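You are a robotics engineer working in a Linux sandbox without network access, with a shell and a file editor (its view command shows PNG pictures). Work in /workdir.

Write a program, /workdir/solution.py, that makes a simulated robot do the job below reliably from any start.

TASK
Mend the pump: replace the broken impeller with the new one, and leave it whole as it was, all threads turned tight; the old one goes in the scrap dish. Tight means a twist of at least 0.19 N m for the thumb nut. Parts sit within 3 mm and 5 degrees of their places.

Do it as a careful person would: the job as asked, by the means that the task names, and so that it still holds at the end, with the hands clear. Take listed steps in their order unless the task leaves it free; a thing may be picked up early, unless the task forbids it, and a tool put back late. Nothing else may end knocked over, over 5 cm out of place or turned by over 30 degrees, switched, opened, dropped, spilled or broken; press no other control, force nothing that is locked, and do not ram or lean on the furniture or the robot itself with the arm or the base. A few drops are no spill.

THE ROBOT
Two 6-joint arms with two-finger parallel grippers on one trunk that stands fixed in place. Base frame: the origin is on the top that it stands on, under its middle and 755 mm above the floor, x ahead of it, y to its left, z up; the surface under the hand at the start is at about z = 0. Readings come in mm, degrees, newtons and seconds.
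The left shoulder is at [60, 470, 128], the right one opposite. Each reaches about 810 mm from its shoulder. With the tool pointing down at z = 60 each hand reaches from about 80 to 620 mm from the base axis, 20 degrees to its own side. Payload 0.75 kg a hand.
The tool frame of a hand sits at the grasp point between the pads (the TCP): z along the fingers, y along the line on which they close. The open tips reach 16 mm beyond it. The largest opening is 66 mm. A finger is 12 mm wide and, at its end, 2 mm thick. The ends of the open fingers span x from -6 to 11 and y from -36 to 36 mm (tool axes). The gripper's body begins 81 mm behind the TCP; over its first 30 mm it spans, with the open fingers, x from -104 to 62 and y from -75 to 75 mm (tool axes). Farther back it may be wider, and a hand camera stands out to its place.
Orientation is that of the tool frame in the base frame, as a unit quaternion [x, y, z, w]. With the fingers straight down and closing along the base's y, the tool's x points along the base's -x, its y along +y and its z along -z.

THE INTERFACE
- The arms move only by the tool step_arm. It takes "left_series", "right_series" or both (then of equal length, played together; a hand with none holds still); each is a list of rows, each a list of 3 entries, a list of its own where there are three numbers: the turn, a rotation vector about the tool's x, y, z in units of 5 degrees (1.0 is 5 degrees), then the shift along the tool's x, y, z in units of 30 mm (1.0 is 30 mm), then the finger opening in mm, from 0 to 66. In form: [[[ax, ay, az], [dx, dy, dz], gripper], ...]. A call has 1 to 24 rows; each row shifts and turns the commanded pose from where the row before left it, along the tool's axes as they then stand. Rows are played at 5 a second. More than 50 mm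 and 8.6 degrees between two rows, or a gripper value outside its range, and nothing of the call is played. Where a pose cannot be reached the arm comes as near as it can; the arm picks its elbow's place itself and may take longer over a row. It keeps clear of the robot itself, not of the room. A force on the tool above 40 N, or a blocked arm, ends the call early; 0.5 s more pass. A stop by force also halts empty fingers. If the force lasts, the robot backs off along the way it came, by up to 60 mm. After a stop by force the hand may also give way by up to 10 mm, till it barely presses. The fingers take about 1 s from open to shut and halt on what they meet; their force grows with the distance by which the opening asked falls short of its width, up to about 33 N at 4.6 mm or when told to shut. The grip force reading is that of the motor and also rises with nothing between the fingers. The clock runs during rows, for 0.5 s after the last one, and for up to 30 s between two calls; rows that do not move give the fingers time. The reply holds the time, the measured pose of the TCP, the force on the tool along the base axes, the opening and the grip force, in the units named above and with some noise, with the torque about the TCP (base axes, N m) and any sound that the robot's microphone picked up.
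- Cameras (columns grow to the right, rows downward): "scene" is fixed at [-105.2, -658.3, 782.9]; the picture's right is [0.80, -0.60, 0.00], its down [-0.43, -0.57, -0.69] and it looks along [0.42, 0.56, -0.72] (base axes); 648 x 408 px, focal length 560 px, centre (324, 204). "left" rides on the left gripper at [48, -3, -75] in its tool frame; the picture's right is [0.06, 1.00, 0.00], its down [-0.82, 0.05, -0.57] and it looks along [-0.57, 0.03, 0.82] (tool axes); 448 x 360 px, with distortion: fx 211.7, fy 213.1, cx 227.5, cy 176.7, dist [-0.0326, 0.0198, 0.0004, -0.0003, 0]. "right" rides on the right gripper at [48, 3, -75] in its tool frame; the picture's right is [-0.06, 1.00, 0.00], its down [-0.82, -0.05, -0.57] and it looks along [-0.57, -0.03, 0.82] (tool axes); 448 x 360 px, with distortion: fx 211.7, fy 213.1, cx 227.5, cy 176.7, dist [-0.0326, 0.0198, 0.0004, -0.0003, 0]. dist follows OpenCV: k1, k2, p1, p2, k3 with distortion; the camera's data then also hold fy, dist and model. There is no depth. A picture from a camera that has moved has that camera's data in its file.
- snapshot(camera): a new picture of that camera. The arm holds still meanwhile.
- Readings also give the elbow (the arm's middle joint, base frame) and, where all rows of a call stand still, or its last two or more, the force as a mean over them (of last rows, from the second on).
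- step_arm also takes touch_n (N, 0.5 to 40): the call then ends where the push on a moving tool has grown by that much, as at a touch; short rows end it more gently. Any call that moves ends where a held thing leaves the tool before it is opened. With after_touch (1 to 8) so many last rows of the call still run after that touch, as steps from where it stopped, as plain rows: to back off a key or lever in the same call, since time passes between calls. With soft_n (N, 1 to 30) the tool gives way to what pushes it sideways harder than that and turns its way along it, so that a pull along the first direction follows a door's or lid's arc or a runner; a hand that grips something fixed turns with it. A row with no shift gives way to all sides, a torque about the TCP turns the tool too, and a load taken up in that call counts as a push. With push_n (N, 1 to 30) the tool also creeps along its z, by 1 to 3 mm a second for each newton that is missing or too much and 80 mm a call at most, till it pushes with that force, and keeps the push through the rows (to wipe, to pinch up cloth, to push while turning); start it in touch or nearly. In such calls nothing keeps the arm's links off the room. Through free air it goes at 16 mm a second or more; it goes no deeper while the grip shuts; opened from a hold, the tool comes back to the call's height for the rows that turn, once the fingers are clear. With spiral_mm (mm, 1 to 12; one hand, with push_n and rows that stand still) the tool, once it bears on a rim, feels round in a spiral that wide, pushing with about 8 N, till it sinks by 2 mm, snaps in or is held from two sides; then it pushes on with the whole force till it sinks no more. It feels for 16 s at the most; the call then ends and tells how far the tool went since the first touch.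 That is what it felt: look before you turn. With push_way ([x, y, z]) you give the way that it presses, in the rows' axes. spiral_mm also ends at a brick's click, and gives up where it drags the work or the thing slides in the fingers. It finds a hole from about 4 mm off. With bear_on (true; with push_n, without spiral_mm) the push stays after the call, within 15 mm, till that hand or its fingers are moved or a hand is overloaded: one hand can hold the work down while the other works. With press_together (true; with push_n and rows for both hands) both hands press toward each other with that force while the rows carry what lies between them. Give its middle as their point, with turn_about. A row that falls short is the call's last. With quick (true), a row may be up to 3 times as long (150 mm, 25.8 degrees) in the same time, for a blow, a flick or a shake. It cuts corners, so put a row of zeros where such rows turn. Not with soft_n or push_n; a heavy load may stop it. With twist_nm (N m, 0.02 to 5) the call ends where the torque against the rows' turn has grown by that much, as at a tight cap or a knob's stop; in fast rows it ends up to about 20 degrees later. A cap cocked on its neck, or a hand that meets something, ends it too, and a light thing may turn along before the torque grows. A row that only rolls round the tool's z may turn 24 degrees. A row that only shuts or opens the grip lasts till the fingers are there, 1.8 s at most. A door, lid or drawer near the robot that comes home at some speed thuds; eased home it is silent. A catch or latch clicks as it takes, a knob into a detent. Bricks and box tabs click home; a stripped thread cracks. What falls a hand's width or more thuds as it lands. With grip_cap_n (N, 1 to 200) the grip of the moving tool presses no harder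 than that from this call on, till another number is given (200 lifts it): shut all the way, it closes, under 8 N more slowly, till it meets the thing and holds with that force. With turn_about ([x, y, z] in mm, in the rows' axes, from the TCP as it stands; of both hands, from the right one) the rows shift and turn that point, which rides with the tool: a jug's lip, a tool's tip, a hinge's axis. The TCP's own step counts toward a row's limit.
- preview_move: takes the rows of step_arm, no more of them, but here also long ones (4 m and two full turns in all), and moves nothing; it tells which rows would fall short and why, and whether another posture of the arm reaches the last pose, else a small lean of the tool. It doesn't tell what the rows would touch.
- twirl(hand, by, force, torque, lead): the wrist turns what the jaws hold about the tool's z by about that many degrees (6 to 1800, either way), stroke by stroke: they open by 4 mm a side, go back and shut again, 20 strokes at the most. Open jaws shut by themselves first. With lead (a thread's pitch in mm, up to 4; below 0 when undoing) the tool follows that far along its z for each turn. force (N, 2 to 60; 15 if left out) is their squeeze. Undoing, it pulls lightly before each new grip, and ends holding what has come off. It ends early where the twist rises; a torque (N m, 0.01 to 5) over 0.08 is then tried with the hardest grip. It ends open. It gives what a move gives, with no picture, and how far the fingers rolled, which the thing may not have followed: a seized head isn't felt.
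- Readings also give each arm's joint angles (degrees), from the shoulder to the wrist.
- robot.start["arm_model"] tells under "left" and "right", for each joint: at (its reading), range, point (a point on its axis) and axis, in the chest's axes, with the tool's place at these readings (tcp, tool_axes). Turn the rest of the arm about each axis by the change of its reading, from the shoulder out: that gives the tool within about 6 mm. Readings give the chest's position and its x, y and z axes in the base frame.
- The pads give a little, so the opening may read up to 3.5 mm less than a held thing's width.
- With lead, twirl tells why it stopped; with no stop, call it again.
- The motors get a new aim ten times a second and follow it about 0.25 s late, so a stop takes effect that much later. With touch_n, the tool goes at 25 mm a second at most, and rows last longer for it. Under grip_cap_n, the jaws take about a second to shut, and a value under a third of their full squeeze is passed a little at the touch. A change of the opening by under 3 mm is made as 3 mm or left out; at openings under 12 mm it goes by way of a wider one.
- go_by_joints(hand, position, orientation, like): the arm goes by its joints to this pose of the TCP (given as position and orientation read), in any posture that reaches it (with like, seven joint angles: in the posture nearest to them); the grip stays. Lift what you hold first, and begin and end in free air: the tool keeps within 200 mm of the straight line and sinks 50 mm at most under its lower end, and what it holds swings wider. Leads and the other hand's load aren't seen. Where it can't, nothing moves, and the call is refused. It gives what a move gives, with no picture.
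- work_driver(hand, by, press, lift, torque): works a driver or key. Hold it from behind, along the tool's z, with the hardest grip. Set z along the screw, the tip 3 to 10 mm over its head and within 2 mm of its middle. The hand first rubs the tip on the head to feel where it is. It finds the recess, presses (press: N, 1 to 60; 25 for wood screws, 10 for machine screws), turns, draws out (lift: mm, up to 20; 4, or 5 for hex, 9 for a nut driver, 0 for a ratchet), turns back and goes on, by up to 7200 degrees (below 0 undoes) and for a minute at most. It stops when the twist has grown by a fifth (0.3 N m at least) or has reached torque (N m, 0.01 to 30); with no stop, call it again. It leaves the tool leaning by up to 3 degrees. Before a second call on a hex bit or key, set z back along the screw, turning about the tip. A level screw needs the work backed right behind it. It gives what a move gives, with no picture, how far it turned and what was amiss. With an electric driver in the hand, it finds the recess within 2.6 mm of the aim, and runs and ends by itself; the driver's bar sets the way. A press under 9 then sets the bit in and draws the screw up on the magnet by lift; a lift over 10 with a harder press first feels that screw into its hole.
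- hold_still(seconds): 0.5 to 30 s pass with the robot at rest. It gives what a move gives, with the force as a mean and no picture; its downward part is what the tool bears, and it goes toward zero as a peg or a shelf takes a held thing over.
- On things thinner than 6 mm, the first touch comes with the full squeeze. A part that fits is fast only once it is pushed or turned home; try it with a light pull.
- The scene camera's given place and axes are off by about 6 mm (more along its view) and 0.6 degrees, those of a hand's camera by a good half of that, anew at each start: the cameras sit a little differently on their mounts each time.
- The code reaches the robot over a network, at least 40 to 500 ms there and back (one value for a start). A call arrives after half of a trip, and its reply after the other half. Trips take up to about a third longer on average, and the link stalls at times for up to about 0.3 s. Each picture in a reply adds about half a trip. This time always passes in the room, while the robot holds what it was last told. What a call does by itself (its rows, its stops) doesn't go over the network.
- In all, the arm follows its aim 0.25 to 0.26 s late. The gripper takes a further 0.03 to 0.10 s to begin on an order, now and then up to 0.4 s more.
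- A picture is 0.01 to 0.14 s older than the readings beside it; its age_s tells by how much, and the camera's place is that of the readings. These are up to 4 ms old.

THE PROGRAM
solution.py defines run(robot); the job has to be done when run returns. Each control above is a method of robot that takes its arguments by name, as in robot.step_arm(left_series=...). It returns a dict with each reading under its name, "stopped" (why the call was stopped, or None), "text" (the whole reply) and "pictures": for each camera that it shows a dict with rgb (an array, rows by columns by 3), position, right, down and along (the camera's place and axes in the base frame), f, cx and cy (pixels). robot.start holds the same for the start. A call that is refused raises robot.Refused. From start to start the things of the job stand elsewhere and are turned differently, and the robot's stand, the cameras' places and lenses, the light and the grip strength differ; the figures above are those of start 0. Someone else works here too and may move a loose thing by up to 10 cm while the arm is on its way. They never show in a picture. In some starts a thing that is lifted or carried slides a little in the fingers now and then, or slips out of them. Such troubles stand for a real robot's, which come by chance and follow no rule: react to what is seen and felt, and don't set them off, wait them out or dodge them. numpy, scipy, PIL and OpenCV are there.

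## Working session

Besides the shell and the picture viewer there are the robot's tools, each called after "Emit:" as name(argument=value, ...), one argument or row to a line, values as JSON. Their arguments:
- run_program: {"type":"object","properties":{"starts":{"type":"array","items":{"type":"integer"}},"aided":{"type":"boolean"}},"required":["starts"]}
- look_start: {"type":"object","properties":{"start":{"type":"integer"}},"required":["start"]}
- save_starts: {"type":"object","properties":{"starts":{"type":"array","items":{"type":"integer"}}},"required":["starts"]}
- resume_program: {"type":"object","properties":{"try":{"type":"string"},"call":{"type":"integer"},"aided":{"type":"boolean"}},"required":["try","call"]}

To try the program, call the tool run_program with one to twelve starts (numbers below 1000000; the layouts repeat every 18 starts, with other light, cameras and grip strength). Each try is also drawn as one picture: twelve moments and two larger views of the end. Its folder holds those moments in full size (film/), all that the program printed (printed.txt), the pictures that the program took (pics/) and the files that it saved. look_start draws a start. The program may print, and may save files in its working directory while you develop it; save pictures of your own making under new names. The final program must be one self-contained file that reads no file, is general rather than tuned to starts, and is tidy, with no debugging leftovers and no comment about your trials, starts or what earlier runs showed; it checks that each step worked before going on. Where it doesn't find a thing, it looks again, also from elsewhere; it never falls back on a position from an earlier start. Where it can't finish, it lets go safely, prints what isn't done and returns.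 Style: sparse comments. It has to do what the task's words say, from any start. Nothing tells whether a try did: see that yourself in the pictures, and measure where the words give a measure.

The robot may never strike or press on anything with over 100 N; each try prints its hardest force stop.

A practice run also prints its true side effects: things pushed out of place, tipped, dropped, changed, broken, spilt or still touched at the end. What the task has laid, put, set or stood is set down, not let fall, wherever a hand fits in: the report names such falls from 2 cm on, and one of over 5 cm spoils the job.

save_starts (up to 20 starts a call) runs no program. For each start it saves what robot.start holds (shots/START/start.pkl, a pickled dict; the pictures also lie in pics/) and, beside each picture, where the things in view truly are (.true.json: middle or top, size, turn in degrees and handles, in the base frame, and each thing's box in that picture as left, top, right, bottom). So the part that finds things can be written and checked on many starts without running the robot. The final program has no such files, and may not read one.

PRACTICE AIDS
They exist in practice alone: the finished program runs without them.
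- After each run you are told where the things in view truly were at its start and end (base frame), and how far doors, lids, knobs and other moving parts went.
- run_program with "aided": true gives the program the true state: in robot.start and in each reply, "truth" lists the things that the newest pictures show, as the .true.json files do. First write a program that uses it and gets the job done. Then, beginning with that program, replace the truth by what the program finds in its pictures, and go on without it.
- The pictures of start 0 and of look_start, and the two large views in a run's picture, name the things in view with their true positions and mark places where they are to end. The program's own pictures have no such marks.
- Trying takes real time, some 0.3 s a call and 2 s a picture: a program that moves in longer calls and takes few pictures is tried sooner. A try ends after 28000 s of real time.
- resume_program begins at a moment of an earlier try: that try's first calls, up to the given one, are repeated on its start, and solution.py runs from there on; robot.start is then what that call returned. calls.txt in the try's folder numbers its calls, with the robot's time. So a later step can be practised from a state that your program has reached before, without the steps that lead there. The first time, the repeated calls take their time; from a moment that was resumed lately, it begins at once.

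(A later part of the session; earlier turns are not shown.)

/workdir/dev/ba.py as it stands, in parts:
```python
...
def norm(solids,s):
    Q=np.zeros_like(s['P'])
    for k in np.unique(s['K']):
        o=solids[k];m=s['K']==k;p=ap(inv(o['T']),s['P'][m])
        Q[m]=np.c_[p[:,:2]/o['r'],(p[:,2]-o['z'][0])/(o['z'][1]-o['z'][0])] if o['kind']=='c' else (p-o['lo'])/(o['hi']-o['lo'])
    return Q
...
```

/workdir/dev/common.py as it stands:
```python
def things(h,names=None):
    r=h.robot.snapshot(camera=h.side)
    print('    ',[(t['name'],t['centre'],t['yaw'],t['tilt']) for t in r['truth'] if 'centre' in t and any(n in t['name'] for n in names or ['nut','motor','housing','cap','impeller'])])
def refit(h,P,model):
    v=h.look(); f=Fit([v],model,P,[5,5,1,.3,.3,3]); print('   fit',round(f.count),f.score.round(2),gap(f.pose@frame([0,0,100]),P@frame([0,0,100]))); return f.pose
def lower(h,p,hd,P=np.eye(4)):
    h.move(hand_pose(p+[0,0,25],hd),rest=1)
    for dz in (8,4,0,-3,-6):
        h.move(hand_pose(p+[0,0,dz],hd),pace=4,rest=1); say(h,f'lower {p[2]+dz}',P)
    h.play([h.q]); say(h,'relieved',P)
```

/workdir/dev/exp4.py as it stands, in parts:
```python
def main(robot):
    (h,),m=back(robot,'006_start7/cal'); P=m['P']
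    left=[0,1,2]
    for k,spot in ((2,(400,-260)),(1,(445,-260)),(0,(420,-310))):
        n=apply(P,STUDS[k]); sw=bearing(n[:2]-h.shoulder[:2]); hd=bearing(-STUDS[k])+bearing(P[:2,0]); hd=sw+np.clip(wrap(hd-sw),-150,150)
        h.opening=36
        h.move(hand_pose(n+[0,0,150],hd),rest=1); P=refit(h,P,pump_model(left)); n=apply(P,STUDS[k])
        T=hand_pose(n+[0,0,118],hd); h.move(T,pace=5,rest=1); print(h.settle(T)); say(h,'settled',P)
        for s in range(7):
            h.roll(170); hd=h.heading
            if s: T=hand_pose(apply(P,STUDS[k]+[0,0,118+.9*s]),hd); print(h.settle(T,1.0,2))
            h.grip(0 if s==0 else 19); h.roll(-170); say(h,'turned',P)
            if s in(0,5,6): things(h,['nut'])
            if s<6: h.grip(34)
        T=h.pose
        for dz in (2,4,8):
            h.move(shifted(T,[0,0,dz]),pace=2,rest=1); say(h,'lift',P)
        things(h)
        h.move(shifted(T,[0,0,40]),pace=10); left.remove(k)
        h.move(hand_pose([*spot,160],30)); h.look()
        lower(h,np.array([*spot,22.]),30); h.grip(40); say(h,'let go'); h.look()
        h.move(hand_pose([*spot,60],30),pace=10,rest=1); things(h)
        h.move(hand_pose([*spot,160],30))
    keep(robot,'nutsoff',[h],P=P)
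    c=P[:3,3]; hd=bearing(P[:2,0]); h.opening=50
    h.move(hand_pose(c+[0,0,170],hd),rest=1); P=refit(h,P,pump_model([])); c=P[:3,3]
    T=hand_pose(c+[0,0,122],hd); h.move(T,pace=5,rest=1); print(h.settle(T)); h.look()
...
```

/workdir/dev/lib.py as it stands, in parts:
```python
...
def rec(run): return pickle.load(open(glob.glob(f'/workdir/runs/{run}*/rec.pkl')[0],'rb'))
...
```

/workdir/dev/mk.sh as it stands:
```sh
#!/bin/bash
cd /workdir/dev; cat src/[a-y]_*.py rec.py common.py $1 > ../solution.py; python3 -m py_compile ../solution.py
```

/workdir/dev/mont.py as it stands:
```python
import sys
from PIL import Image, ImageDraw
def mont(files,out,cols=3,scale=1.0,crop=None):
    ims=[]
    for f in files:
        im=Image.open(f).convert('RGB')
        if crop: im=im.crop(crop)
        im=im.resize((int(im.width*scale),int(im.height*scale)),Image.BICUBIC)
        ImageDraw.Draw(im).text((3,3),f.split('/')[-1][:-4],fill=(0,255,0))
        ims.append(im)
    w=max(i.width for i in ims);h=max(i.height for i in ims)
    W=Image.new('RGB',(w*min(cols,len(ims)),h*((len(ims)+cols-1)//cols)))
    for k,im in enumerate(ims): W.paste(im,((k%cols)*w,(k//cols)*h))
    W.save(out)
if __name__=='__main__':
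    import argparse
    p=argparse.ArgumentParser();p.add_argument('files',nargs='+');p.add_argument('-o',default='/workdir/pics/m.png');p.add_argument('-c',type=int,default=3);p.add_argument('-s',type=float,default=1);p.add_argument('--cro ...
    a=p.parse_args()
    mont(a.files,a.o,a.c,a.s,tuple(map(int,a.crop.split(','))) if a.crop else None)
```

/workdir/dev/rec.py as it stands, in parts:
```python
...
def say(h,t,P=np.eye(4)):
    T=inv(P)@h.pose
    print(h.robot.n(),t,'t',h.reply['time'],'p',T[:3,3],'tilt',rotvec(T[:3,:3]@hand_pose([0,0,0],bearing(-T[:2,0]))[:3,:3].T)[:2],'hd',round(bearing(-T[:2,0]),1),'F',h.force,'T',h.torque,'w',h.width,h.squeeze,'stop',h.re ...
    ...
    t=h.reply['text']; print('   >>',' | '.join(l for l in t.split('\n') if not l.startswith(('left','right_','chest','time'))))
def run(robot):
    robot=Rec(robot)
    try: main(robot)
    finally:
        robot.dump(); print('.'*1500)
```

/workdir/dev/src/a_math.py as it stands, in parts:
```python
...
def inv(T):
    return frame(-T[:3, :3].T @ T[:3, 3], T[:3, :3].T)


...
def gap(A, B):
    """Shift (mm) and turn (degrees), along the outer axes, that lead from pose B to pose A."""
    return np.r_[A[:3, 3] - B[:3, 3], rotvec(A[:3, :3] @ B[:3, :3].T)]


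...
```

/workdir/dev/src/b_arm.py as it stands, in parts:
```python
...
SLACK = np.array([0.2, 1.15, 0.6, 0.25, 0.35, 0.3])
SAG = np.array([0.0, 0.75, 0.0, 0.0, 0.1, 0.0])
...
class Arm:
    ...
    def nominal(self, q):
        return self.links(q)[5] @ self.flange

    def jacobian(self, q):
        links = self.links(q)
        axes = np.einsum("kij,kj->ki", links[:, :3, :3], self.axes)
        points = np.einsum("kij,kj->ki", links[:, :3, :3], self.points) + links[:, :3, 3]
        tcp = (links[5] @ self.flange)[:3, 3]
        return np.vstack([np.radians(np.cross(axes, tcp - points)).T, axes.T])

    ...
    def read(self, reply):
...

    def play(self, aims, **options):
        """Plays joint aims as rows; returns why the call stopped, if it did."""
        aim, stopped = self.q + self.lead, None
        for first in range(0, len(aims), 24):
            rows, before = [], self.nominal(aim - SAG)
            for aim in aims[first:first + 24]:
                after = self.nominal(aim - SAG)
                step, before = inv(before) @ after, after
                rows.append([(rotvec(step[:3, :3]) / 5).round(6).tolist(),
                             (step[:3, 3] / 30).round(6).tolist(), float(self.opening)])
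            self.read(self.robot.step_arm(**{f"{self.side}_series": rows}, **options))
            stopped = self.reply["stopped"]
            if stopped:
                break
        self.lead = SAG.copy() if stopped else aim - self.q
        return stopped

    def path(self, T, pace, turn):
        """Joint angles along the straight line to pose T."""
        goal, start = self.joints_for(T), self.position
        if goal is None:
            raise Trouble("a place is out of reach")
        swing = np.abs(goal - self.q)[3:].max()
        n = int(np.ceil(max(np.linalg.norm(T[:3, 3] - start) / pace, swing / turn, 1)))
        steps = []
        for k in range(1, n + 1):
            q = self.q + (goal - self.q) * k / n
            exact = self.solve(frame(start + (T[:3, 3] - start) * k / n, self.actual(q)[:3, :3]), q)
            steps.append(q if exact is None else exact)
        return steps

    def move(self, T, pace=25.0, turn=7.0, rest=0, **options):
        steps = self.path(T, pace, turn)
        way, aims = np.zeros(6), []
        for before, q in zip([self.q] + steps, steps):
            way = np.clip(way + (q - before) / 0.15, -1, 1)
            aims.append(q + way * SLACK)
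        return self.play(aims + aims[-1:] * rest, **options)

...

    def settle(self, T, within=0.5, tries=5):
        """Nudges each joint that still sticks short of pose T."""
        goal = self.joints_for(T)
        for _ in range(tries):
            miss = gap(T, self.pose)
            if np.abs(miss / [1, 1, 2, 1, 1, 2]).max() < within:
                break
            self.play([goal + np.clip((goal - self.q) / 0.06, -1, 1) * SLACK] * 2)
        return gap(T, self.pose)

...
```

```bash
cd /workdir; ls runs; cat runs/009_start7/printed.txt | cut -c1-200; head -38 runs/009_start3/printed.txt | cut -c1-200
```

```text
002_start1
003_start7
004_start0
004_start7
005_start7
006_start7
007_start7
008_start7
009_start0
009_start2
009_start3
009_start7
   >> 
goto 1.4 lag [-0.12 -0.14  0.23 -0.17 -0.42 -0.02]
    hold 1 lag [-0.04 -0.18  0.08 -0.16 -0.22  0.07] rate [-0.87  0.47  1.54 -0.   -2.   -0.87]
    hold 2 lag [ 0.   -0.23 -0.02 -0.18 -0.19  0.11] rate [-0.19  0.24  0.47  0.08 -0.14 -0.21]
    hold 4 lag [ 0.02 -0.19 -0.21 -0.18 -0.04  0.13] rate [-0.03 -0.1   0.49  0.   -0.39 -0.03]
0.4 set [ 0.08 -0.29  0.24  0.1   0.04  0.12] lag [ 0.08 -0.35  0.1   0.07  0.01  0.13] moved [ 0.    0.06  0.14  0.03  0.03 -0.01]
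    hold 1 lag [ 0.04 -0.38  0.07  0.05 -0.04  0.1 ] rate [0.35 0.33 0.35 0.16 0.46 0.3 ]
    hold 1 lag [ 0.04 -0.42  0.04  0.04 -0.08  0.1 ] rate [ 0.04  0.41  0.24  0.16  0.49 -0.01]
    hold 2 lag [ 0.03 -0.42 -0.08  0.02 -0.08  0.09] rate [ 0.07  0.    0.6   0.08 -0.04  0.05]
0.7 set [0.14 0.05 0.42 0.17 0.14 0.21] lag [ 0.11  0.09 -0.18 -0.01  0.27  0.24] moved [ 0.03 -0.04  0.6   0.18 -0.12 -0.03]
    hold 1 lag [ 0.09  0.06 -0.28 -0.04  0.17  0.23] rate [0.18 0.27 1.07 0.32 0.93 0.09]
    hold 1 lag [ 0.09  0.02 -0.31 -0.06  0.13  0.12] rate [0.03 0.42 0.24 0.18 0.47 1.11]
    hold 2 lag [ 0.08 -0.01 -0.37 -0.07  0.1   0.11] rate [0.04 0.16 0.3  0.08 0.11 0.01]
1.0 set [0.2  0.4  0.6  0.25 0.25 0.3 ] lag [ 0.01 -0.05  0.15  0.1   0.13  0.16] moved [0.19 0.45 0.45 0.15 0.12 0.14]
    hold 1 lag [ 0.05  0.02 -0.21  0.07  0.2   0.21] rate [-0.42 -0.63  3.6   0.3  -0.69 -0.53]
    hold 1 lag [-0.01 -0.04 -0.22  0.17  0.13  0.12] rate [ 0.6   0.54  0.09 -0.98  0.65  0.9 ]
    hold 2 lag [ 0.01 -0.1  -0.32  0.16  0.18  0.26] rate [-0.11  0.33  0.47  0.06 -0.23 -0.7 ]
1.3 set [0.26 0.74 0.78 0.33 0.35 0.39] lag [-0.04 -0.24  0.33  0.29  0.05  0.  ] moved [0.3  0.98 0.45 0.04 0.31 0.39]
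    hold 1 lag [-0.06 -0.33  0.23  0.25  0.02  0.  ] rate [ 0.11  0.98  1.    0.34  0.29 -0.01]
    hold 1 lag [-0.06 -0.38  0.21  0.24 -0.03  0.01] rate [ 0.03  0.47  0.21  0.17  0.45 -0.02]
    hold 2 lag [-0.07 -0.46  0.21  0.22 -0.06 -0.  ] rate [0.07 0.38 0.01 0.09 0.18 0.04]
-0.4 set [-0.08 -1.21 -0.24 -0.1  -0.24 -0.12] lag [-0.06 -1.24 -0.25 -0.1  -0.19 -0.1 ] moved [-0.02  0.03  0.01 -0.   -0.05 -0.02]
    hold 1 lag [-0.05 -1.19 -0.29 -0.08 -0.1  -0.09] rate [-0.13 -0.56  0.31 -0.18 -0.89 -0.08]
    hold 1 lag [-0.05 -1.2  -0.25 -0.08 -0.13 -0.09] rate [-0.04  0.1  -0.35 -0.    0.25 -0.03]
    hold 2 lag [-0.03 -1.17 -0.23 -0.08 -0.18 -0.08] rate [-0.07 -0.12 -0.13 -0.01  0.25 -0.06]
-0.7 set [-0.14 -1.55 -0.42 -0.17 -0.34 -0.21] lag [-0.05 -1.58 -0.33 -0.16 -0.29 -0.24] moved [-0.09  0.03 -0.09 -0.02 -0.05  0.03]
    hold 1 lag [-0.03 -1.54 -0.3  -0.14 -0.25 -0.24] rate [-0.21 -0.39 -0.34 -0.18 -0.46 -0.  ]
    hold 1 lag [-0.02 -1.6  -0.16 -0.14 -0.33 -0.24] rate [-0.02  0.52 -1.36 -0.    0.84 -0.  ]
    hold 2 lag [-0.02 -1.56 -0.11 -0.12 -0.31 -0.23] rate [-0.04 -0.18 -0.28 -0.09 -0.1  -0.01]
-1.0 set [-0.2  -1.9  -0.6  -0.25 -0.45 -0.3 ] lag [-0.19 -1.87 -0.45  0.04 -0.31 -0.26] moved [-0.01 -0.03 -0.15 -0.29 -0.14 -0.04]
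    hold 1 lag [-0.16 -1.83 -0.4   0.06 -0.29 -0.25] rate [-0.21 -0.41 -0.5  -0.18 -0.22 -0.15]
    hold 1 lag [-0.14 -1.81 -0.39  0.08 -0.22 -0.23] rate [-0.21 -0.21 -0.17 -0.18 -0.75 -0.16]
    hold 2 lag [-0.09 -1.74 -0.28 -0.02 -0.27 -0.26] rate [-0.26 -0.37 -0.53  0.51  0.25  0.15]
-1.3 set [-0.26 -2.25 -0.78 -0.33 -0.55 -0.39] lag [-0.26 -2.24 -0.53 -0.   -0.27 -0.38] moved [ 0.   -0.   -0.25 -0.32 -0.28 -0.01]
    hold 1 lag [-0.17 -2.18 -0.36 -0.09 -0.26 -0.37] rate [-0.94 -0.63 -1.65  0.83 -0.14 -0.05]
    hold 1 lag [-0.21 -2.13 -0.34 -0.07 -0.23 -0.31] rate [ 0.43 -0.55 -0.28 -0.17 -0.31 -0.65]
    hold 2 lag [-0.15 -2.09 -0.16 -0.05 -0.33 -0.37] rate [-0.31 -0.17 -0.89 -0.08  0.5   0.29]
   >> 
goto 63.5 lag [-0.09  0.11 -1.1  -0.08  0.42 -0.16]
    hold 1 lag [-0.05 -0.14 -0.87 -0.08  0.43 -0.1 ] rate [-0.45  2.48 -2.36 -0.01 -0.11 -0.6 ]
    hold 2 lag [-0.03 -0.19 -0.77 -0.07  0.39  0.03] rate [-0.08  0.26 -0.47 -0.    0.21 -0.65]
    hold 4 lag [-0.03 -0.25 -0.68 -0.07  0.36  0.03] rate [-0.01  0.15 -0.22 -0.    0.07 -0.01]
0.4 set [ 0.08 -0.29  0.24  0.1   0.04  0.12] lag [ 0.07 -0.29  0.15  0.07 -0.09  0.11] moved [0.01 0.   0.09 0.03 0.13 0.01]
    hold 1 lag [ 0.07 -0.35  0.22  0.05 -0.22 -0.01] rate [-0.    0.62 -0.73  0.16  1.24  1.14]
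    hold 1 lag [ 0.07 -0.35  0.18  0.05 -0.18 -0.01] rate [ 0.   -0.01  0.41 -0.   -0.39 -0.  ]
    hold 2 lag [ 0.07 -0.35  0.06  0.05 -0.06 -0.01] rate [ 0.   -0.02  0.61 -0.   -0.59 -0.  ]
0.7 set [0.14 0.05 0.42 0.17 0.14 0.21] lag [ 0.1  -0.13  0.12 -0.02  0.08  0.16] moved [0.04 0.19 0.3  0.19 0.07 0.05]
    hold 1 lag [ 0.11 -0.02 -0.23 -0.01  0.32  0.18] rate [-0.12 -1.09  3.49 -0.   -2.4  -0.13]
    hold 1 lag [ 0.1  -0.12 -0.09 -0.03  0.17  0.04] rate [ 0.07  0.98 -1.37  0.17  1.51  1.36]
    hold 2 lag [ 0.1  -0.09 -0.2  -0.03  0.25  0.04] rate [ 0.01 -0.15  0.56  0.   -0.41  0.01]
1.0 set [0.2  0.4  0.6  0.25 0.25 0.3 ] lag [ 0.11 -0.01 -0.04  0.11  0.28  0.1 ] moved [ 0.09  0.41  0.64  0.14 -0.03  0.2 ]
    hold 1 lag [ 0.06  0.02 -0.61  0.16  0.35  0.18] rate [ 0.49 -0.31  5.69 -0.52 -0.65 -0.82]
    hold 1 lag [ 0.08 -0.06 -0.57  0.14  0.28  0.19] rate [-0.13  0.86 -0.37  0.15  0.64 -0.13]
    hold 2 lag [ 0.05 -0.12 -0.62  0.13  0.26  0.17] rate [0.11 0.26 0.22 0.08 0.09 0.11]
1.3 set [0.26 0.74 0.78 0.33 0.35 0.39] lag [ 0.05 -0.05 -0.18  0.18  0.39  0.07] moved [ 0.21  0.79  0.96  0.14 -0.03  0.32]
    hold 1 lag [ 0.06 -0.12 -0.32  0.17  0.49  0.08] rate [-0.1   0.74  1.39  0.15 -1.   -0.12]
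    hold 1 lag [-0.01 -0.17 -0.36  0.26  0.45  0.01] rate [ 0.67  0.45  0.4  -0.91  0.44  0.68]
    hold 2 lag [-0.03 -0.13 -0.52  0.26  0.57 -0.  ] rate [ 0.08 -0.2   0.84  0.01 -0.64  0.07]
-0.4 set [-0.08 -1.21 -0.24 -0.1  -0.24 -0.12] lag [-0.08 -1.31 -0.18 -0.08 -0.08 -0.12] moved [-0.    0.1  -0.06 -0.02 -0.16 -0.  ]
    hold 1 lag [-0.08 -1.31 -0.18 -0.08 -0.08 -0.12] rate [0. 0. 0. 0. 0. 0.]
    hold 1 lag [-0.07 -1.3  -0.2  -0.08 -0.08 -0.11] rate [-0.1  -0.08  0.14 -0.01 -0.06 -0.1 ]
    hold 2 lag [-0.07 -1.31 -0.21 -0.08 -0.06 -0.11] rate [ 0.    0.01  0.08 -0.   -0.09 -0.  ]
-0.7 set [-0.14 -1.55 -0.42 -0.17 -0.34 -0.21] lag [-0.05 -1.67 -0.21 -0.14 -0.21 -0.12] moved [-0.09  0.12 -0.21 -0.04 -0.13 -0.09]
    hold 1 lag [-0.02 -1.74 -0.07 -0.14 -0.29 -0.21] rate [-0.3   0.67 -1.42  0.02  0.75  0.84]
    hold 1 lag [-0.01 -1.67 -0.15 -0.12 -0.16 -0.2 ] rate [-0.1  -0.71  0.84 -0.17 -1.27 -0.1 ]
    hold 2 lag [-0.05 -1.63 -0.18 -0.12 -0.17 -0.23] rate [ 0.18 -0.18  0.14  0.02  0.04  0.18]
-1.0 set [-0.2  -1.9  -0.6  -0.25 -0.45 -0.3 ] lag [-0.17 -1.96 -0.28  0.04 -0.29 -0.27] moved [-0.03  0.06 -0.32 -0.29 -0.16 -0.03]
    hold 1 lag [-0.15 -1.91 -0.33  0.06 -0.18 -0.25] rate [-0.23 -0.5   0.48 -0.18 -1.11 -0.23]
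    hold 1 lag [-0.1  -1.94 -0.21 -0.05 -0.25 -0.2 ] rate [-0.47  0.36 -1.23  1.1   0.71 -0.49]
    hold 2 lag [-0.07 -1.85 -0.26 -0.03 -0.18 -0.17] rate [-0.15 -0.46  0.24 -0.09 -0.35 -0.15]
-1.3 set [-0.26 -2.25 -0.78 -0.33 -0.55 -0.39] lag [-0.07 -2.25 -0.69 -0.24 -0.07 -0.33] moved [-0.19  0.   -0.09 -0.09 -0.48 -0.06]
    hold 1 lag [-0.01 -2.17 -0.76 -0.22  0.04 -0.27] rate [-0.53 -0.74  0.74 -0.19 -1.13 -0.53]
    hold 1 lag [-0.   -2.1  -0.8  -0.2   0.12 -0.26] rate [-0.1  -0.75  0.37 -0.16 -0.75 -0.1 ]
    hold 2 lag [ 0.   -2.11 -0.6  -0.19  0.04 -0.26] rate [-0.04  0.07 -1.   -0.08  0.37 -0.04]
........................................................................................................................................................................................................
   >> 
goto 1.2 lag [-0.27  0.04 -1.04  0.21 -0.07 -0.52]
    hold 1 lag [-0.21 -0.08 -0.91  0.22  0.04 -0.46] rate [-0.62  1.21 -1.29 -0.18 -1.05 -0.56]
    hold 2 lag [-0.18 -0.22 -0.66  0.22 -0.08 -0.42] rate [-0.17  0.7  -1.27 -0.    0.57 -0.17]
    hold 4 lag [-0.12 -0.24 -0.55  0.12 -0.04 -0.33] rate [-0.15  0.06 -0.28  0.25 -0.1  -0.22]
0.4 set [ 0.08 -0.29  0.24  0.1   0.04  0.12] lag [ 0.07 -0.25  0.13  0.1   0.11  0.11] moved [ 0.01 -0.04  0.11 -0.   -0.07  0.01]
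    hold 1 lag [ 0.07 -0.33  0.03  0.07  0.06  0.12] rate [-0.03  0.72  1.02  0.32  0.53 -0.12]
    hold 1 lag [ 0.06 -0.3  -0.11  0.07  0.17  0.11] rate [ 0.11 -0.24  1.34  0.   -1.09  0.11]
    hold 2 lag [-0.02 -0.35 -0.16  0.17  0.14  0.  ] rate [ 0.39  0.25  0.26 -0.5   0.14  0.53]
0.7 set [0.14 0.05 0.42 0.17 0.14 0.21] lag [ 0.06 -0.09 -0.    0.11  0.26  0.27] moved [ 0.08  0.15  0.42  0.06 -0.11 -0.06]
    hold 1 lag [-0.01 -0.13 -0.16  0.19  0.21  0.18] rate [ 0.65  0.34  1.59 -0.83  0.5   0.9 ]
    hold 1 lag [-0.01 -0.19 -0.16  0.18  0.15  0.19] rate [-0.    0.6  -0.02  0.16  0.55 -0.05]
    hold 2 lag [ 0.01 -0.26 -0.2   0.16  0.16  0.21] rate [-0.07  0.37  0.2   0.08 -0.   -0.09]
1.0 set [0.2  0.4  0.6  0.25 0.25 0.3 ] lag [ 0.17  0.01 -0.05 -0.02  0.29  0.24] moved [ 0.03  0.39  0.65  0.27 -0.04  0.06]
    hold 1 lag [ 0.07 -0.19 -0.05  0.05  0.13  0.23] rate [ 1.02  1.99 -0.04 -0.66  1.61  0.09]
    hold 1 lag [ 0.06 -0.18 -0.13  0.04  0.19  0.22] rate [ 0.08 -0.15  0.82  0.   -0.67  0.08]
    hold 2 lag [ 0.06 -0.18 -0.2   0.03  0.16  0.23] rate [-0.01  0.03  0.38  0.08  0.15 -0.04]
1.3 set [0.26 0.74 0.78 0.33 0.35 0.39] lag [ 0.2   0.09 -0.04  0.19  0.1   0.38] moved [0.06 0.65 0.82 0.14 0.25 0.01]
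    hold 1 lag [ 0.04 -0.04 -0.18  0.26  0.14  0.21] rate [ 1.58  1.38  1.46 -0.69 -0.42  1.79]
    hold 1 lag [ 0.05 -0.09 -0.21  0.24  0.1   0.22] rate [-0.1   0.44  0.27  0.16  0.42 -0.15]
    hold 2 lag [ 0.05 -0.05 -0.27  0.24  0.12  0.23] rate [-0.03 -0.19  0.28 -0.   -0.08 -0.03]
-0.4 set [-0.08 -1.21 -0.24 -0.1  -0.24 -0.12] lag [-0.03 -1.17 -0.32  0.02 -0.22 -0.11] moved [-0.05 -0.04  0.08 -0.12 -0.02 -0.01]
    hold 1 lag [-0.02 -1.12 -0.35  0.04 -0.13 -0.1 ] rate [-0.13 -0.56  0.32 -0.18 -0.89 -0.07]
    hold 1 lag [-0.01 -1.12 -0.3   0.04 -0.17 -0.1 ] rate [-0.04  0.03 -0.46 -0.    0.42 -0.04]
    hold 2 lag [-0.02 -1.14 -0.21  0.04 -0.24 -0.1 ] rate [ 0.03  0.09 -0.43  0.    0.35  0.03]
-0.7 set [-0.14 -1.55 -0.42 -0.17 -0.34 -0.21] lag [-0.15 -1.53 -0.37  0.08 -0.34 -0.19] moved [ 0.01 -0.03 -0.05 -0.26 -0.01 -0.02]
    hold 1 lag [-0.14 -1.55 -0.26  0.08 -0.43 -0.17] rate [-0.12  0.23 -1.15 -0.01  0.92 -0.12]
    hold 1 lag [-0.12 -1.5  -0.25  0.1  -0.37 -0.16] rate [-0.17 -0.46 -0.03 -0.19 -0.64 -0.11]
    hold 2 lag [ 0.06 -1.49 -0.24  0.12 -0.4   0.01] rate [-0.88 -0.1  -0.07 -0.09  0.16 -0.86]
-1.0 set [-0.2  -1.9  -0.6  -0.25 -0.45 -0.3 ] lag [-0.05 -1.89 -0.45 -0.21 -0.38 -0.28] moved [-0.15 -0.01 -0.15 -0.04 -0.07 -0.02]
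    hold 1 lag [-0.09 -1.88 -0.37 -0.07 -0.38 -0.24] rate [ 0.34 -0.16 -0.85 -1.36  0.03 -0.37]
    hold 1 lag [-0.08 -1.84 -0.31 -0.06 -0.35 -0.26] rate [-0.08 -0.4  -0.52 -0.16 -0.26  0.12]
    hold 2 lag [-0.09 -1.79 -0.22 -0.04 -0.39 -0.27] rate [ 0.03 -0.26 -0.48 -0.08  0.17  0.05]
-1.3 set [-0.26 -2.25 -0.78 -0.33 -0.55 -0.39] lag [-0.01 -2.21 -0.6  -0.34 -0.3   0.22] moved [-0.25 -0.04 -0.18  0.02 -0.26 -0.61]
    hold 1 lag [ 0.01 -2.16 -0.53 -0.31 -0.19  0.23] rate [-0.15 -0.46 -0.68 -0.32 -1.13 -0.05]
    hold 1 lag [-0.02 -1.99 -0.62 -0.28 -0.04  0.2 ] rate [ 0.25 -1.66  0.84 -0.29 -1.44  0.34]
    hold 2 lag [ 0.03 -2.   -0.44 -0.26 -0.1   0.24] rate [-0.25  0.02 -0.87 -0.09  0.28 -0.23]
   >> 
```

```bash
cd /workdir/dev; python3 - <<'E'
s=open('src/b_arm.py').read()
i=s.index('    def play(');j=s.index('    def path(')
s=s[:i]+'''    def play(self, aims, **options):
        """Plays joint aims as rows; returns why the call stopped, if it did."""
        aim, rows = self.q + self.lead, []
        for goal in aims:
            step = gap(self.nominal(goal - SAG), self.nominal(aim - SAG))
            n = int(max(np.linalg.norm(step[:3]) / 45, np.linalg.norm(step[3:]) / 8.2)) + 1
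            poses = [self.nominal(q - SAG) for q in np.linspace(aim, goal, n + 1)]
            for before, after in zip(poses, poses[1:]):
                step = gap(inv(before) @ after, np.eye(4))
                rows.append([(step[3:] / 5).round(6).tolist(), (step[:3] / 30).round(6).tolist(), float(self.opening)])
            aim = goal
        return self.send(rows, aim, **options)

    def send(self, rows, aim, **options):
        for first in range(0, len(rows), 24):
            self.read(self.robot.step_arm(**{f"{self.side}_series": rows[first:first + 24]}, **options))
            if self.reply["stopped"]:
                self.lead = SAG.copy()
                return self.reply["stopped"]
        self.lead = aim - self.q
        return None

'''+s[j:]
i=s.index('    def settle(')
s=s[:i]+'''    def settle(self, T, within=0.7, height=1.5, tries=6):
        """Nudges the joints that stick short of pose T, the stiff shoulder only where it must."""
        scale, extra = np.array([within, within, height, 0.8, 0.8, 1.5]), np.zeros(6)
        for _ in range(tries):
            miss = gap(T, self.pose) / scale
            if max(np.hypot(*miss[:2]), *np.abs(miss[2:])) < 1:
                break
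            cost = np.diag([2.0, 0.5 if np.abs(miss[2:5]).max() > 1 else 30.0, 1.0, 0.7, 0.7, 0.5])
            step = np.linalg.lstsq(np.vstack([self.jacobian(self.q) / scale[:, None], cost]), np.r_[miss, np.zeros(6)])[0]
            way, before = np.sign(step) * (np.abs(step) > 0.2 * SLACK.clip(0, 0.4)), self.q
            extra *= extra * way > 0
            self.play([self.q + way * (np.abs(step) + 0.75 * SLACK) + extra] * 2)
            extra += 0.25 * way * SLACK * (way * (self.q - before) < 0.4 * np.abs(step))
        return gap(T, self.pose)

    def roll(self, angle, step=23.5, **options):
        """Turns the last joint alone, to this reading."""
        aim = self.q + self.lead
        n = int(abs(angle - aim[5]) / step) + 1
        rows = [[[0, 0, float(angle - aim[5]) / n / 5], [0, 0, 0], float(self.opening)]] * n
        return self.send(rows, np.r_[aim[:5], angle], **options)

    def reset(self):
        """Commands the pose as it is read, so that the command is known again."""
        q, T = self.q, self.nominal(self.q)
        self.read(self.robot.go_by_joints(hand=self.side, position=T[:3, 3].tolist(),
                                          orientation=Rotation.from_matrix(T[:3, :3]).as_quat().tolist()))
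        self.lead = q + SAG - self.q
'''
open('src/b_arm.py','w').write(s)
s=open('exp4.py').read()
s=s.replace("    left=[0,1,2]\n","    left=[0,1,2]; h.reset(); say(h,'reset')\n").replace("print(h.settle(T,1.0,2))","n0=robot.n(); print(h.settle(T,1.0,2,3),robot.n()-n0)").replace("; say(h,'turned',P)","").replace("if s in(0,5,6)","if s in(6,)").replace("for dz in (2,4,8)","for dz in (8,)")
s=s.replace("        things(h)\n        h.move(shifted","        h.move(shifted")
open('exp4.py','w').write(s)
s=open('rec.py').read()
s=s.replace("print('.'*1500)","print('.'*10)").replace("def run(robot):","""_print=print; _out=[]
def print(*a):
    open('log.txt','a').write(' '.join(str(x) for x in a)+'\\n')
def run(robot):""")
open('rec.py','w').write(s)
E
./mk.sh exp4.py
```

```text
(no output)
```

Emit:
resume_program(
  try="006_start7",
  call=27,
  aided=true,
)

```text
start 7: the program ran to its end; ended at 437 s after 236 calls; force stops 0; side effects: none; picture: runs/010_start7/film.png
truly, at the start (base frame, mm): drain pump motor middle [360.0, -110.0, 52.0], turned -94.0 degrees; new impeller middle [291.0, 144.0, 16.0], turned -151.0 degrees; pump housing middle [358.0, -110.0, 90.0], turned -94.0 degrees; thumb nut middle [412.0, -114.0, 104.0], turned -94.0 degrees; thumb nut middle [342.0, -61.0, 104.0], turned -94.0 degrees; thumb nut middle [335.0, -155.0, 104.0], turned -94.0 degrees; pump scrap top [249.0, -330.0, 4.0], turned -99.0 degrees; scrap dish middle [249.0, -330.0, 15.0], turned -99.0 degrees; large fountain tier middle [60.0, -140.0, 16.0], turned -81.0 degrees; drain pump leaflet middle [595.0, -100.0, 133.0], turned -90.0 degrees
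truly, at the end (base frame, mm): drain pump motor middle [359.0, -112.0, 52.0], turned -95.0 degrees; new impeller middle [291.0, 144.0, 16.0], turned -151.0 degrees; pump housing middle [402.0, -410.0, 34.0], turned -95.0 degrees; shaft cap middle [359.0, -112.0, 83.0], turned -95.0 degrees; broken impeller middle [359.0, -112.0, 66.0], turned -95.0 degrees; pump scrap top [249.0, -330.0, 4.0], turned -99.0 degrees; pump spares tray middle [325.0, 150.0, 8.0], turned -90.0 degrees; drain pump leaflet middle [595.0, -100.0, 133.0], turned -90.0 degrees; scrap dish middle [249.0, -330.0, 15.0], turned -99.0 degrees; large fountain tier middle [60.0, -140.0, 16.0], turned -81.0 degrees
```

```bash
cd /workdir; cat runs/010_start7/log.txt | cut -c1-260 | grep -v lower; ls runs/010_start7/pics | grep png | tail -24
```

```text
28 reset t 53.6 p [ 358.17 -150.04  164.83] tilt [-0.22  0.26] hd 50.0 F [-0.6  1.   4.5] T [-0.01  0.03  0.03] w 66.0 0.0 stop None
   fit 287 0.89 [-0.03 -0.09 -0.03  0.14 -0.01  0.05]
[ 0.27  0.39  1.24 -0.05 -0.06  0.06]
34 settled t 59.8 p [-22.22 -47.26 116.76] tilt [-0.09  0.06] hd 64.9 F [-0.3 -1.2 -1.4] T [-0.02  0.04 -0.04] w 36.0 0.0 stop None
[-0.77 -0.48 -0.33 -0.2   0.05 -0.  ] 0
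[-0.27 -0.46  0.45  0.12  0.1   0.36] 2
[ 0.32  0.16  0.72  0.25 -0.09  0.16] 2
[ 0.61 -0.09  0.89  0.1  -0.3   0.28] 1
[-0.69  0.71  1.56  0.04  0.06  0.14] 2
[ 0.81  0.58  1.76 -0.07 -0.    0.09] 2
     [('thumb nut', [412.0, -115.0, 104.0], -95.0, 0), ('thumb nut', [342.0, -62.0, 104.0], -95.0, 0), ('thumb nut', [334.0, -155.0, 110.0], 107.0, 1)]
72 lift t 132.9 p [-24.06 -48.03 127.18] tilt [-0.59  0.12] hd -139.0 F [-0.1  0.6 -8.6] T [ 0.3  -0.18 -0.04] w 22.6 15.8 stop None
83 relieved t 149.1 p [ 399.99 -259.84   19.41] tilt [ 0.23 -0.59] hd 29.7 F [10.2  5.1  5.6] T [-0.15  0.32  0.08] w 22.6 16.0 stop None
84 let go t 150.2 p [ 398.78 -260.61   18.29] tilt [ 0.11 -0.51] hd 29.7 F [7.  3.4 1.4] T [-0.13  0.31  0.01] w 40.6 0.1 stop None
     [('drain pump motor', [360.0, -110.0, 52.0], -95.0, 0), ('new impeller', [291.0, 144.0, 16.0], -151.0, 0), ('pump housing', [358.0, -110.0, 90.0], -95.0, 0), ('thumb nut', [412.0, -115.0, 104.0], -95.0, 0), ('thumb nut', [342.0, -62.0, 104.0], -95.0, 0), 
   fit 261 0.87 [-0.02 -0.47  0.38 -0.65 -0.14 -0.5 ]
[ 0.02  0.14  0.83 -0.07  0.1   0.12]
93 settled t 162.2 p [-21.59  45.96 117.16] tilt [0.58 0.1 ] hd -64.6 F [-3.3 -4.1 -7. ] T [ 0.24 -0.27  0.01] w 35.6 0.1 stop None
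[-0.68  0.01 -0.66 -0.44  0.24  0.  ] 0
[-0.29  0.31 -1.59 -0.6   0.28 -0.  ] 0
[ 0.32 -0.01  0.74 -0.47  0.23  0.51] 1
[-0.08  0.23  1.86  0.36 -0.21  0.32] 3
[-0.09  0.2   0.24  0.18  0.09 -0.  ] 0
[-0.2   0.13  0.86 -0.3   0.2   0.23] 2
     [('thumb nut', [411.0, -114.0, 104.0], -94.0, 0), ('thumb nut', [341.0, -62.0, 110.0], 114.0, 1), ('thumb nut', [379.0, -251.0, 8.0], -80.0, 0)]
128 lift t 232.0 p [-22.54  46.93 128.14] tilt [0.44 0.22] hd -131.7 F [-3.5 -2.3 -5.9] T [ 0.3  -0.12 -0.05] w 22.6 15.1 stop None
139 relieved t 248.1 p [ 445.94 -259.49   20.14] tilt [ 0.21 -0.66] hd 29.6 F [11.5  6.6  6.6] T [-0.18  0.27  0.08] w 22.6 15.9 stop None
140 let go t 249.2 p [ 444.52 -260.1    18.87] tilt [ 0.15 -0.43] hd 29.5 F [4.1 3.1 1.1] T [-0.06  0.14  0.01] w 39.4 0.0 stop None
     [('drain pump motor', [359.0, -111.0, 52.0], -94.0, 0), ('new impeller', [291.0, 144.0, 16.0], -151.0, 0), ('pump housing', [357.0, -111.0, 90.0], -94.0, 0), ('thumb nut', [411.0, -114.0, 104.0], -94.0, 0), ('thumb nut', [426.0, -249.0, 8.0], -79.0, 0), (
   fit 241 0.81 [-0.71 -0.36 -0.21  0.43  0.56  0.6 ]
[-0.49  0.28  1.36 -0.06  0.19  0.32]
150 settled t 262.3 p [ 51.68  -0.5  116.64] tilt [ 0.2  -0.59] hd 179.1 F [-2.6 -2.4 -2.4] T [ 0.14 -0.31 -0.04] w 35.6 0.0 stop None
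[ 1.18  0.08  1.48 -0.35  0.08 -0.11] 3
[-0.42  0.28  1.08 -0.26  0.39  0.35] 2
[0.28 0.77 1.85 0.06 0.18 0.51] 3
[-0.32  0.21  1.23 -0.31  0.24  0.  ] 0
[-0.01 -0.08  1.28 -0.35  0.08 -0.  ] 0
[ 0.49  0.7   1.48 -0.13  0.08  0.54] 3
     [('thumb nut', [411.0, -116.0, 110.0], 104.0, 1), ('thumb nut', [426.0, -249.0, 8.0], -79.0, 0), ('thumb nut', [379.0, -251.0, 8.0], -80.0, 0)]
190 lift t 338.6 p [ 50.95  -1.7  125.11] tilt [-0.18 -0.23] hd -143.3 F [ 2.6  2.1 -7.2] T [ 0.22 -0.14  0.  ] w 22.6 17.8 stop None
201 relieved t 354.4 p [ 421.31 -309.78   19.46] tilt [ 0.46 -1.05] hd 29.6 F [12.   5.3  7.1] T [-0.21  0.28  0.17] w 22.3 17.5 stop None
202 let go t 355.4 p [ 420.4  -310.42   18.8 ] tilt [ 0.4  -0.83] hd 29.4 F [4.6 1.5 1.2] T [ 0.02 -0.12  0.03] w 40.3 0.1 stop None
     [('drain pump motor', [359.0, -112.0, 52.0], -95.0, 0), ('new impeller', [291.0, 144.0, 16.0], -151.0, 0), ('pump housing', [357.0, -111.0, 90.0], -95.0, 0), ('thumb nut', [402.0, -300.0, 8.0], -80.0, 0), ('thumb nut', [426.0, -249.0, 8.0], -79.0, 0), ('t
CHECKPOINT nutsoff call 206
   fit 393 0.95 [-0.21 -0.62  0.08  0.03 -0.48 -0.51]
[ 0.52  0.44 -0.03 -0.13  0.02  0.22]
215 shut t 369.3 p [ -0.57  -0.19 122.48] tilt [ 0.31 -0.05] hd 0.3 F [10.5 10.3  0.4] T [-0.11  0.04  0.04] w 29.1 33.1 stop None
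217 lift t 370.4 p [ -0.19   0.11 122.53] tilt [-0.06  0.27] hd 0.3 F [-11.4 -10.6  -0.9] T [ 0.32 -0.45 -0.01] w 29.1 33.1 stop None
218 lift t 371.5 p [ -0.3    0.23 123.61] tilt [-0.28  0.26] hd 0.4 F [ 0.4  1.5 -5.5] T [ 0.46 -0.31 -0.05] w 29.1 33.2 stop None
219 lift t 372.9 p [  0.     0.35 126.02] tilt [-0.28  0.26] hd 0.2 F [ 0.6  2.5 -9.2] T [ 0.34 -0.42 -0.04] w 29.1 33.4 stop None
     [('drain pump motor', [359.0, -112.0, 52.0], -95.0, 0), ('new impeller', [291.0, 144.0, 16.0], -151.0, 0), ('pump housing', [357.0, -112.0, 94.0], -95.0, 0), ('thumb nut', [402.0, -300.0, 8.0], -80.0, 0), ('thumb nut', [426.0, -249.0, 8.0], -79.0, 0), ('t
221 lift t 374.6 p [ -0.34   0.29 134.7 ] tilt [-0.18  0.36] hd 0.2 F [  1.9   3.8 -10.4] T [ 0.41 -0.4  -0.05] w 29.1 33.0 stop None
     [('drain pump motor', [359.0, -112.0, 52.0], -95.0, 0), ('new impeller', [291.0, 144.0, 16.0], -151.0, 0), ('pump housing', [357.0, -112.0, 102.0], -95.0, 0), ('thumb nut', [402.0, -300.0, 8.0], -80.0, 0), ('thumb nut', [426.0, -249.0, 8.0], -79.0, 0), ('
223 lift t 376.6 p [ -0.15   0.13 150.05] tilt [-0.3   0.23] hd 0.3 F [ 1.6  3.  -8.8] T [ 0.49 -0.23 -0.02] w 29.1 33.0 stop None
     [('drain pump motor', [359.0, -112.0, 52.0], -95.0, 0), ('new impeller', [291.0, 144.0, 16.0], -151.0, 0), ('pump housing', [357.0, -112.0, 118.0], -95.0, 0), ('thumb nut', [402.0, -300.0, 8.0], -80.0, 0), ('thumb nut', [426.0, -249.0, 8.0], -79.0, 0), ('
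225 lift t 378.7 p [ -1.03   0.25 165.16] tilt [-0.21  0.58] hd 0.3 F [  1.9   3.9 -10.2] T [ 0.37 -0.33 -0.03] w 29.1 33.3 stop None
     [('drain pump motor', [359.0, -112.0, 52.0], -95.0, 0), ('new impeller', [291.0, 144.0, 16.0], -151.0, 0), ('pump housing', [356.0, -112.0, 133.0], -95.0, 0), ('thumb nut', [402.0, -300.0, 8.0], -80.0, 0), ('thumb nut', [426.0, -249.0, 8.0], -79.0, 0), ('
227 lift t 380.9 p [  0.5   -1.81 186.12] tilt [-0.78  0.56] hd 0.0 F [-0.1 -0.3 -7.9] T [ 0.26 -0.23 -0.07] w 29.1 33.4 stop None
     [('drain pump motor', [359.0, -112.0, 52.0], -95.0, 0), ('new impeller', [291.0, 144.0, 16.0], -151.0, 0), ('pump housing', [357.0, -115.0, 154.0], -95.0, 1), ('thumb nut', [402.0, -300.0, 8.0], -80.0, 0), ('thumb nut', [426.0, -249.0, 8.0], -79.0, 0), ('
238 relieved t 392.5 p [ 420.45 -420.81   66.7 ] tilt [ 0.24 -1.71] hd -5.7 F [13.6  2.2  4.8] T [0.04 0.33 0.05] w 29.1 34.0 stop None
240 let go t 393.6 p [ 419.33 -421.06   66.  ] tilt [ 0.25 -1.37] hd -5.9 F [5.2 1.4 0.2] T [-0.09 -0.35  0.07] w 50.2 0.0 stop None
     [('drain pump motor', [359.0, -112.0, 52.0], -95.0, 0), ('new impeller', [291.0, 144.0, 16.0], -151.0, 0), ('pump housing', [402.0, -410.0, 34.0], -95.0, 0), ('thumb nut', [402.0, -300.0, 8.0], -80.0, 0), ('thumb nut', [426.0, -249.0, 8.0], -79.0, 0), ('t
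CHECKPOINT open call 243
CHECKPOINT seen call 263
..........
228_right.png
233_right.png
243_right.png
245_right.png
248_right.png
254_right.png
257_right.png
261_right.png
263_right.png
265_right.png
267_right.png
269_right.png
270_scene.png
272_right.png
280_right.png
283_right.png
286_right.png
289_right.png
291_right.png
294_right.png
297_right.png
301_right.png
304_right.png
306_right.png
```

```bash
cd /workdir/runs/010_start7/pics; python3 /workdir/dev/mont.py 254_right.png 257_right.png 261_right.png 265_right.png 269_right.png 272_right.png 283_right.png 286_right.png 289_right.png 291_right.png 297_right.png 301_right.png -c 4 -s 1
```

```text
(no output)
```

View /workdir/pics/m.png

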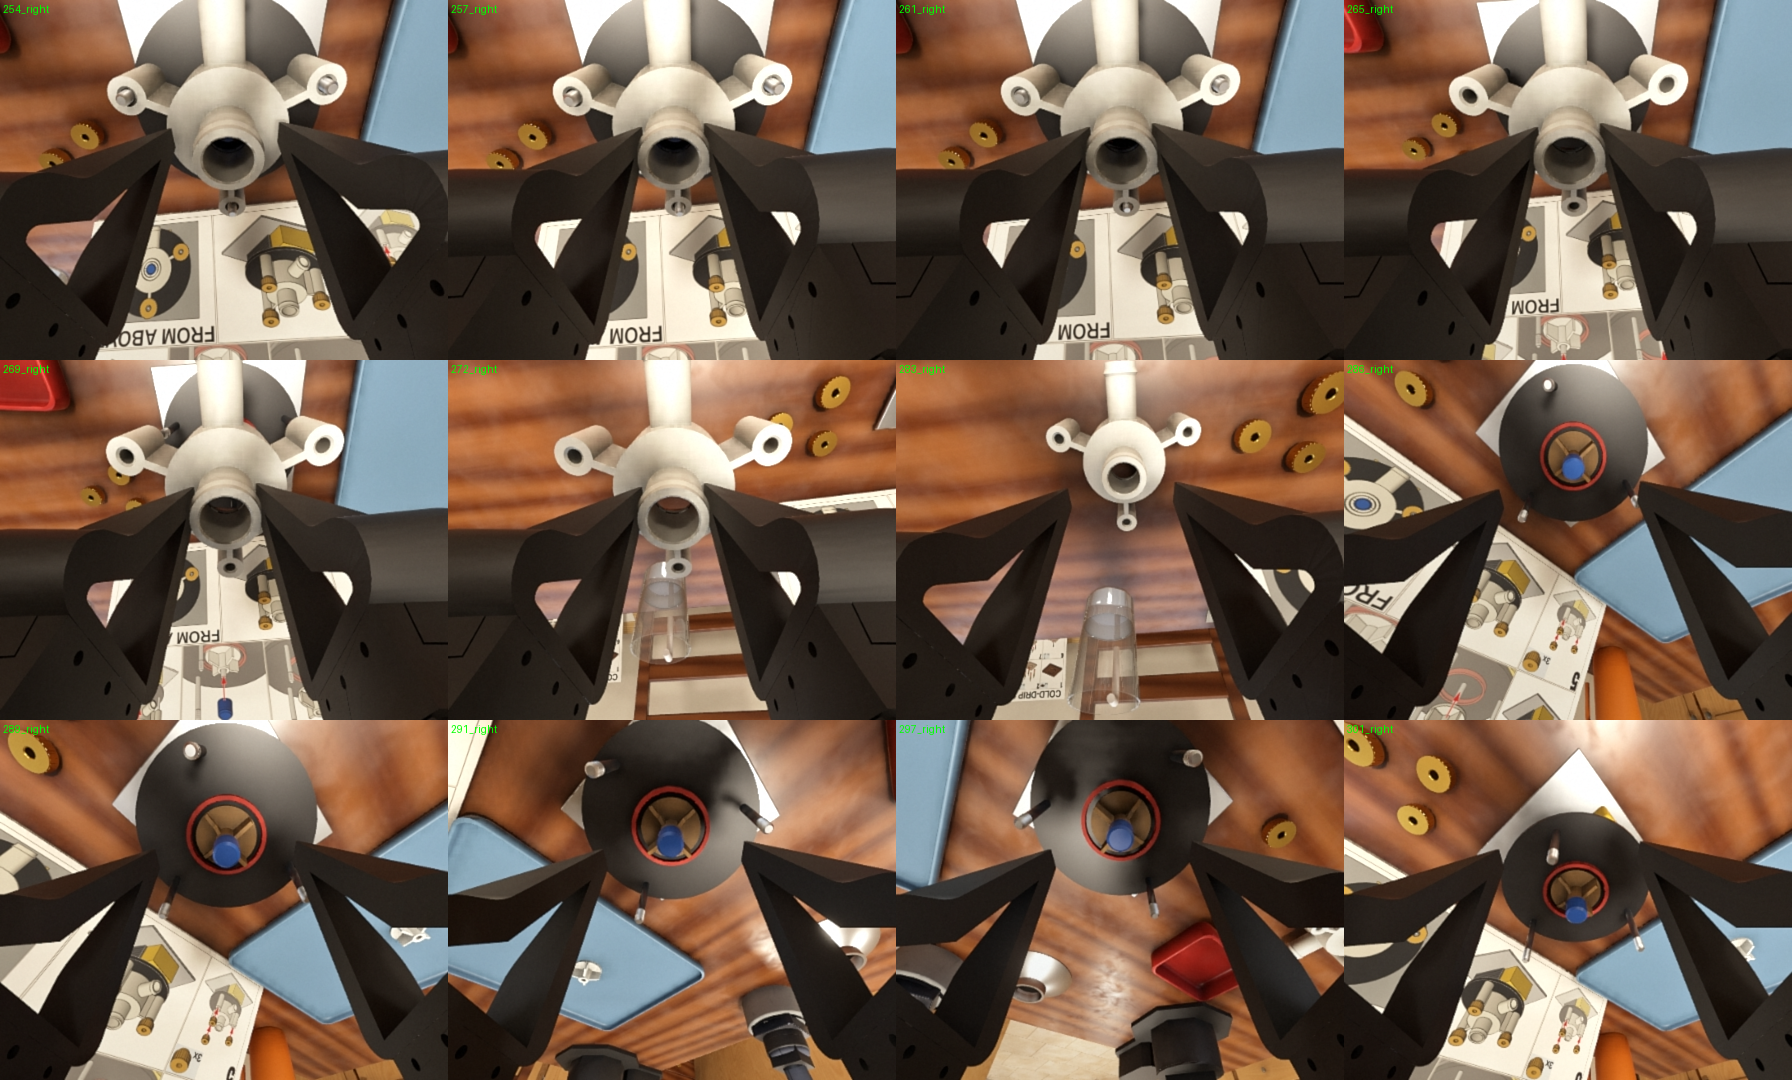

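```bash
cd /workdir/runs/010_start7/pics; python3 /workdir/dev/mont.py 289_right.png 291_right.png 294_right.png 297_right.png 301_right.png 304_right.png -c 3 -s 2.8 --crop 120,10,340,240; grep -h -A0 . ../log.txt | tail -3 | cut -c1-100; cd /workdir/dev; python3 - <<'E'
from lib import *
L=rec('010')
for n,k,r in L[::-1]:
    if n=='snapshot': print([t for t in r['truth'] if t['name'] in('shaft cap','broken impeller')]); break
E
```

```text
CHECKPOINT open call 243
CHECKPOINT seen call 263
..........
[{'name': 'shaft cap', 'centre': [359.0, -112.0, 83.0], 'size': [16.0, 16.0, 14.0], 'yaw': -95.0, 'tilt': 0, 'foot_top_z': [76.0, 90.0]}, {'name': 'broken impeller', 'centre': [359.0, -112.0, 66.0], 'size': [42.0, 42.0, 20.0], 'yaw': -95.0, 'tilt': 0, 'foot_top_z': [56.0, 76.0]}]
```

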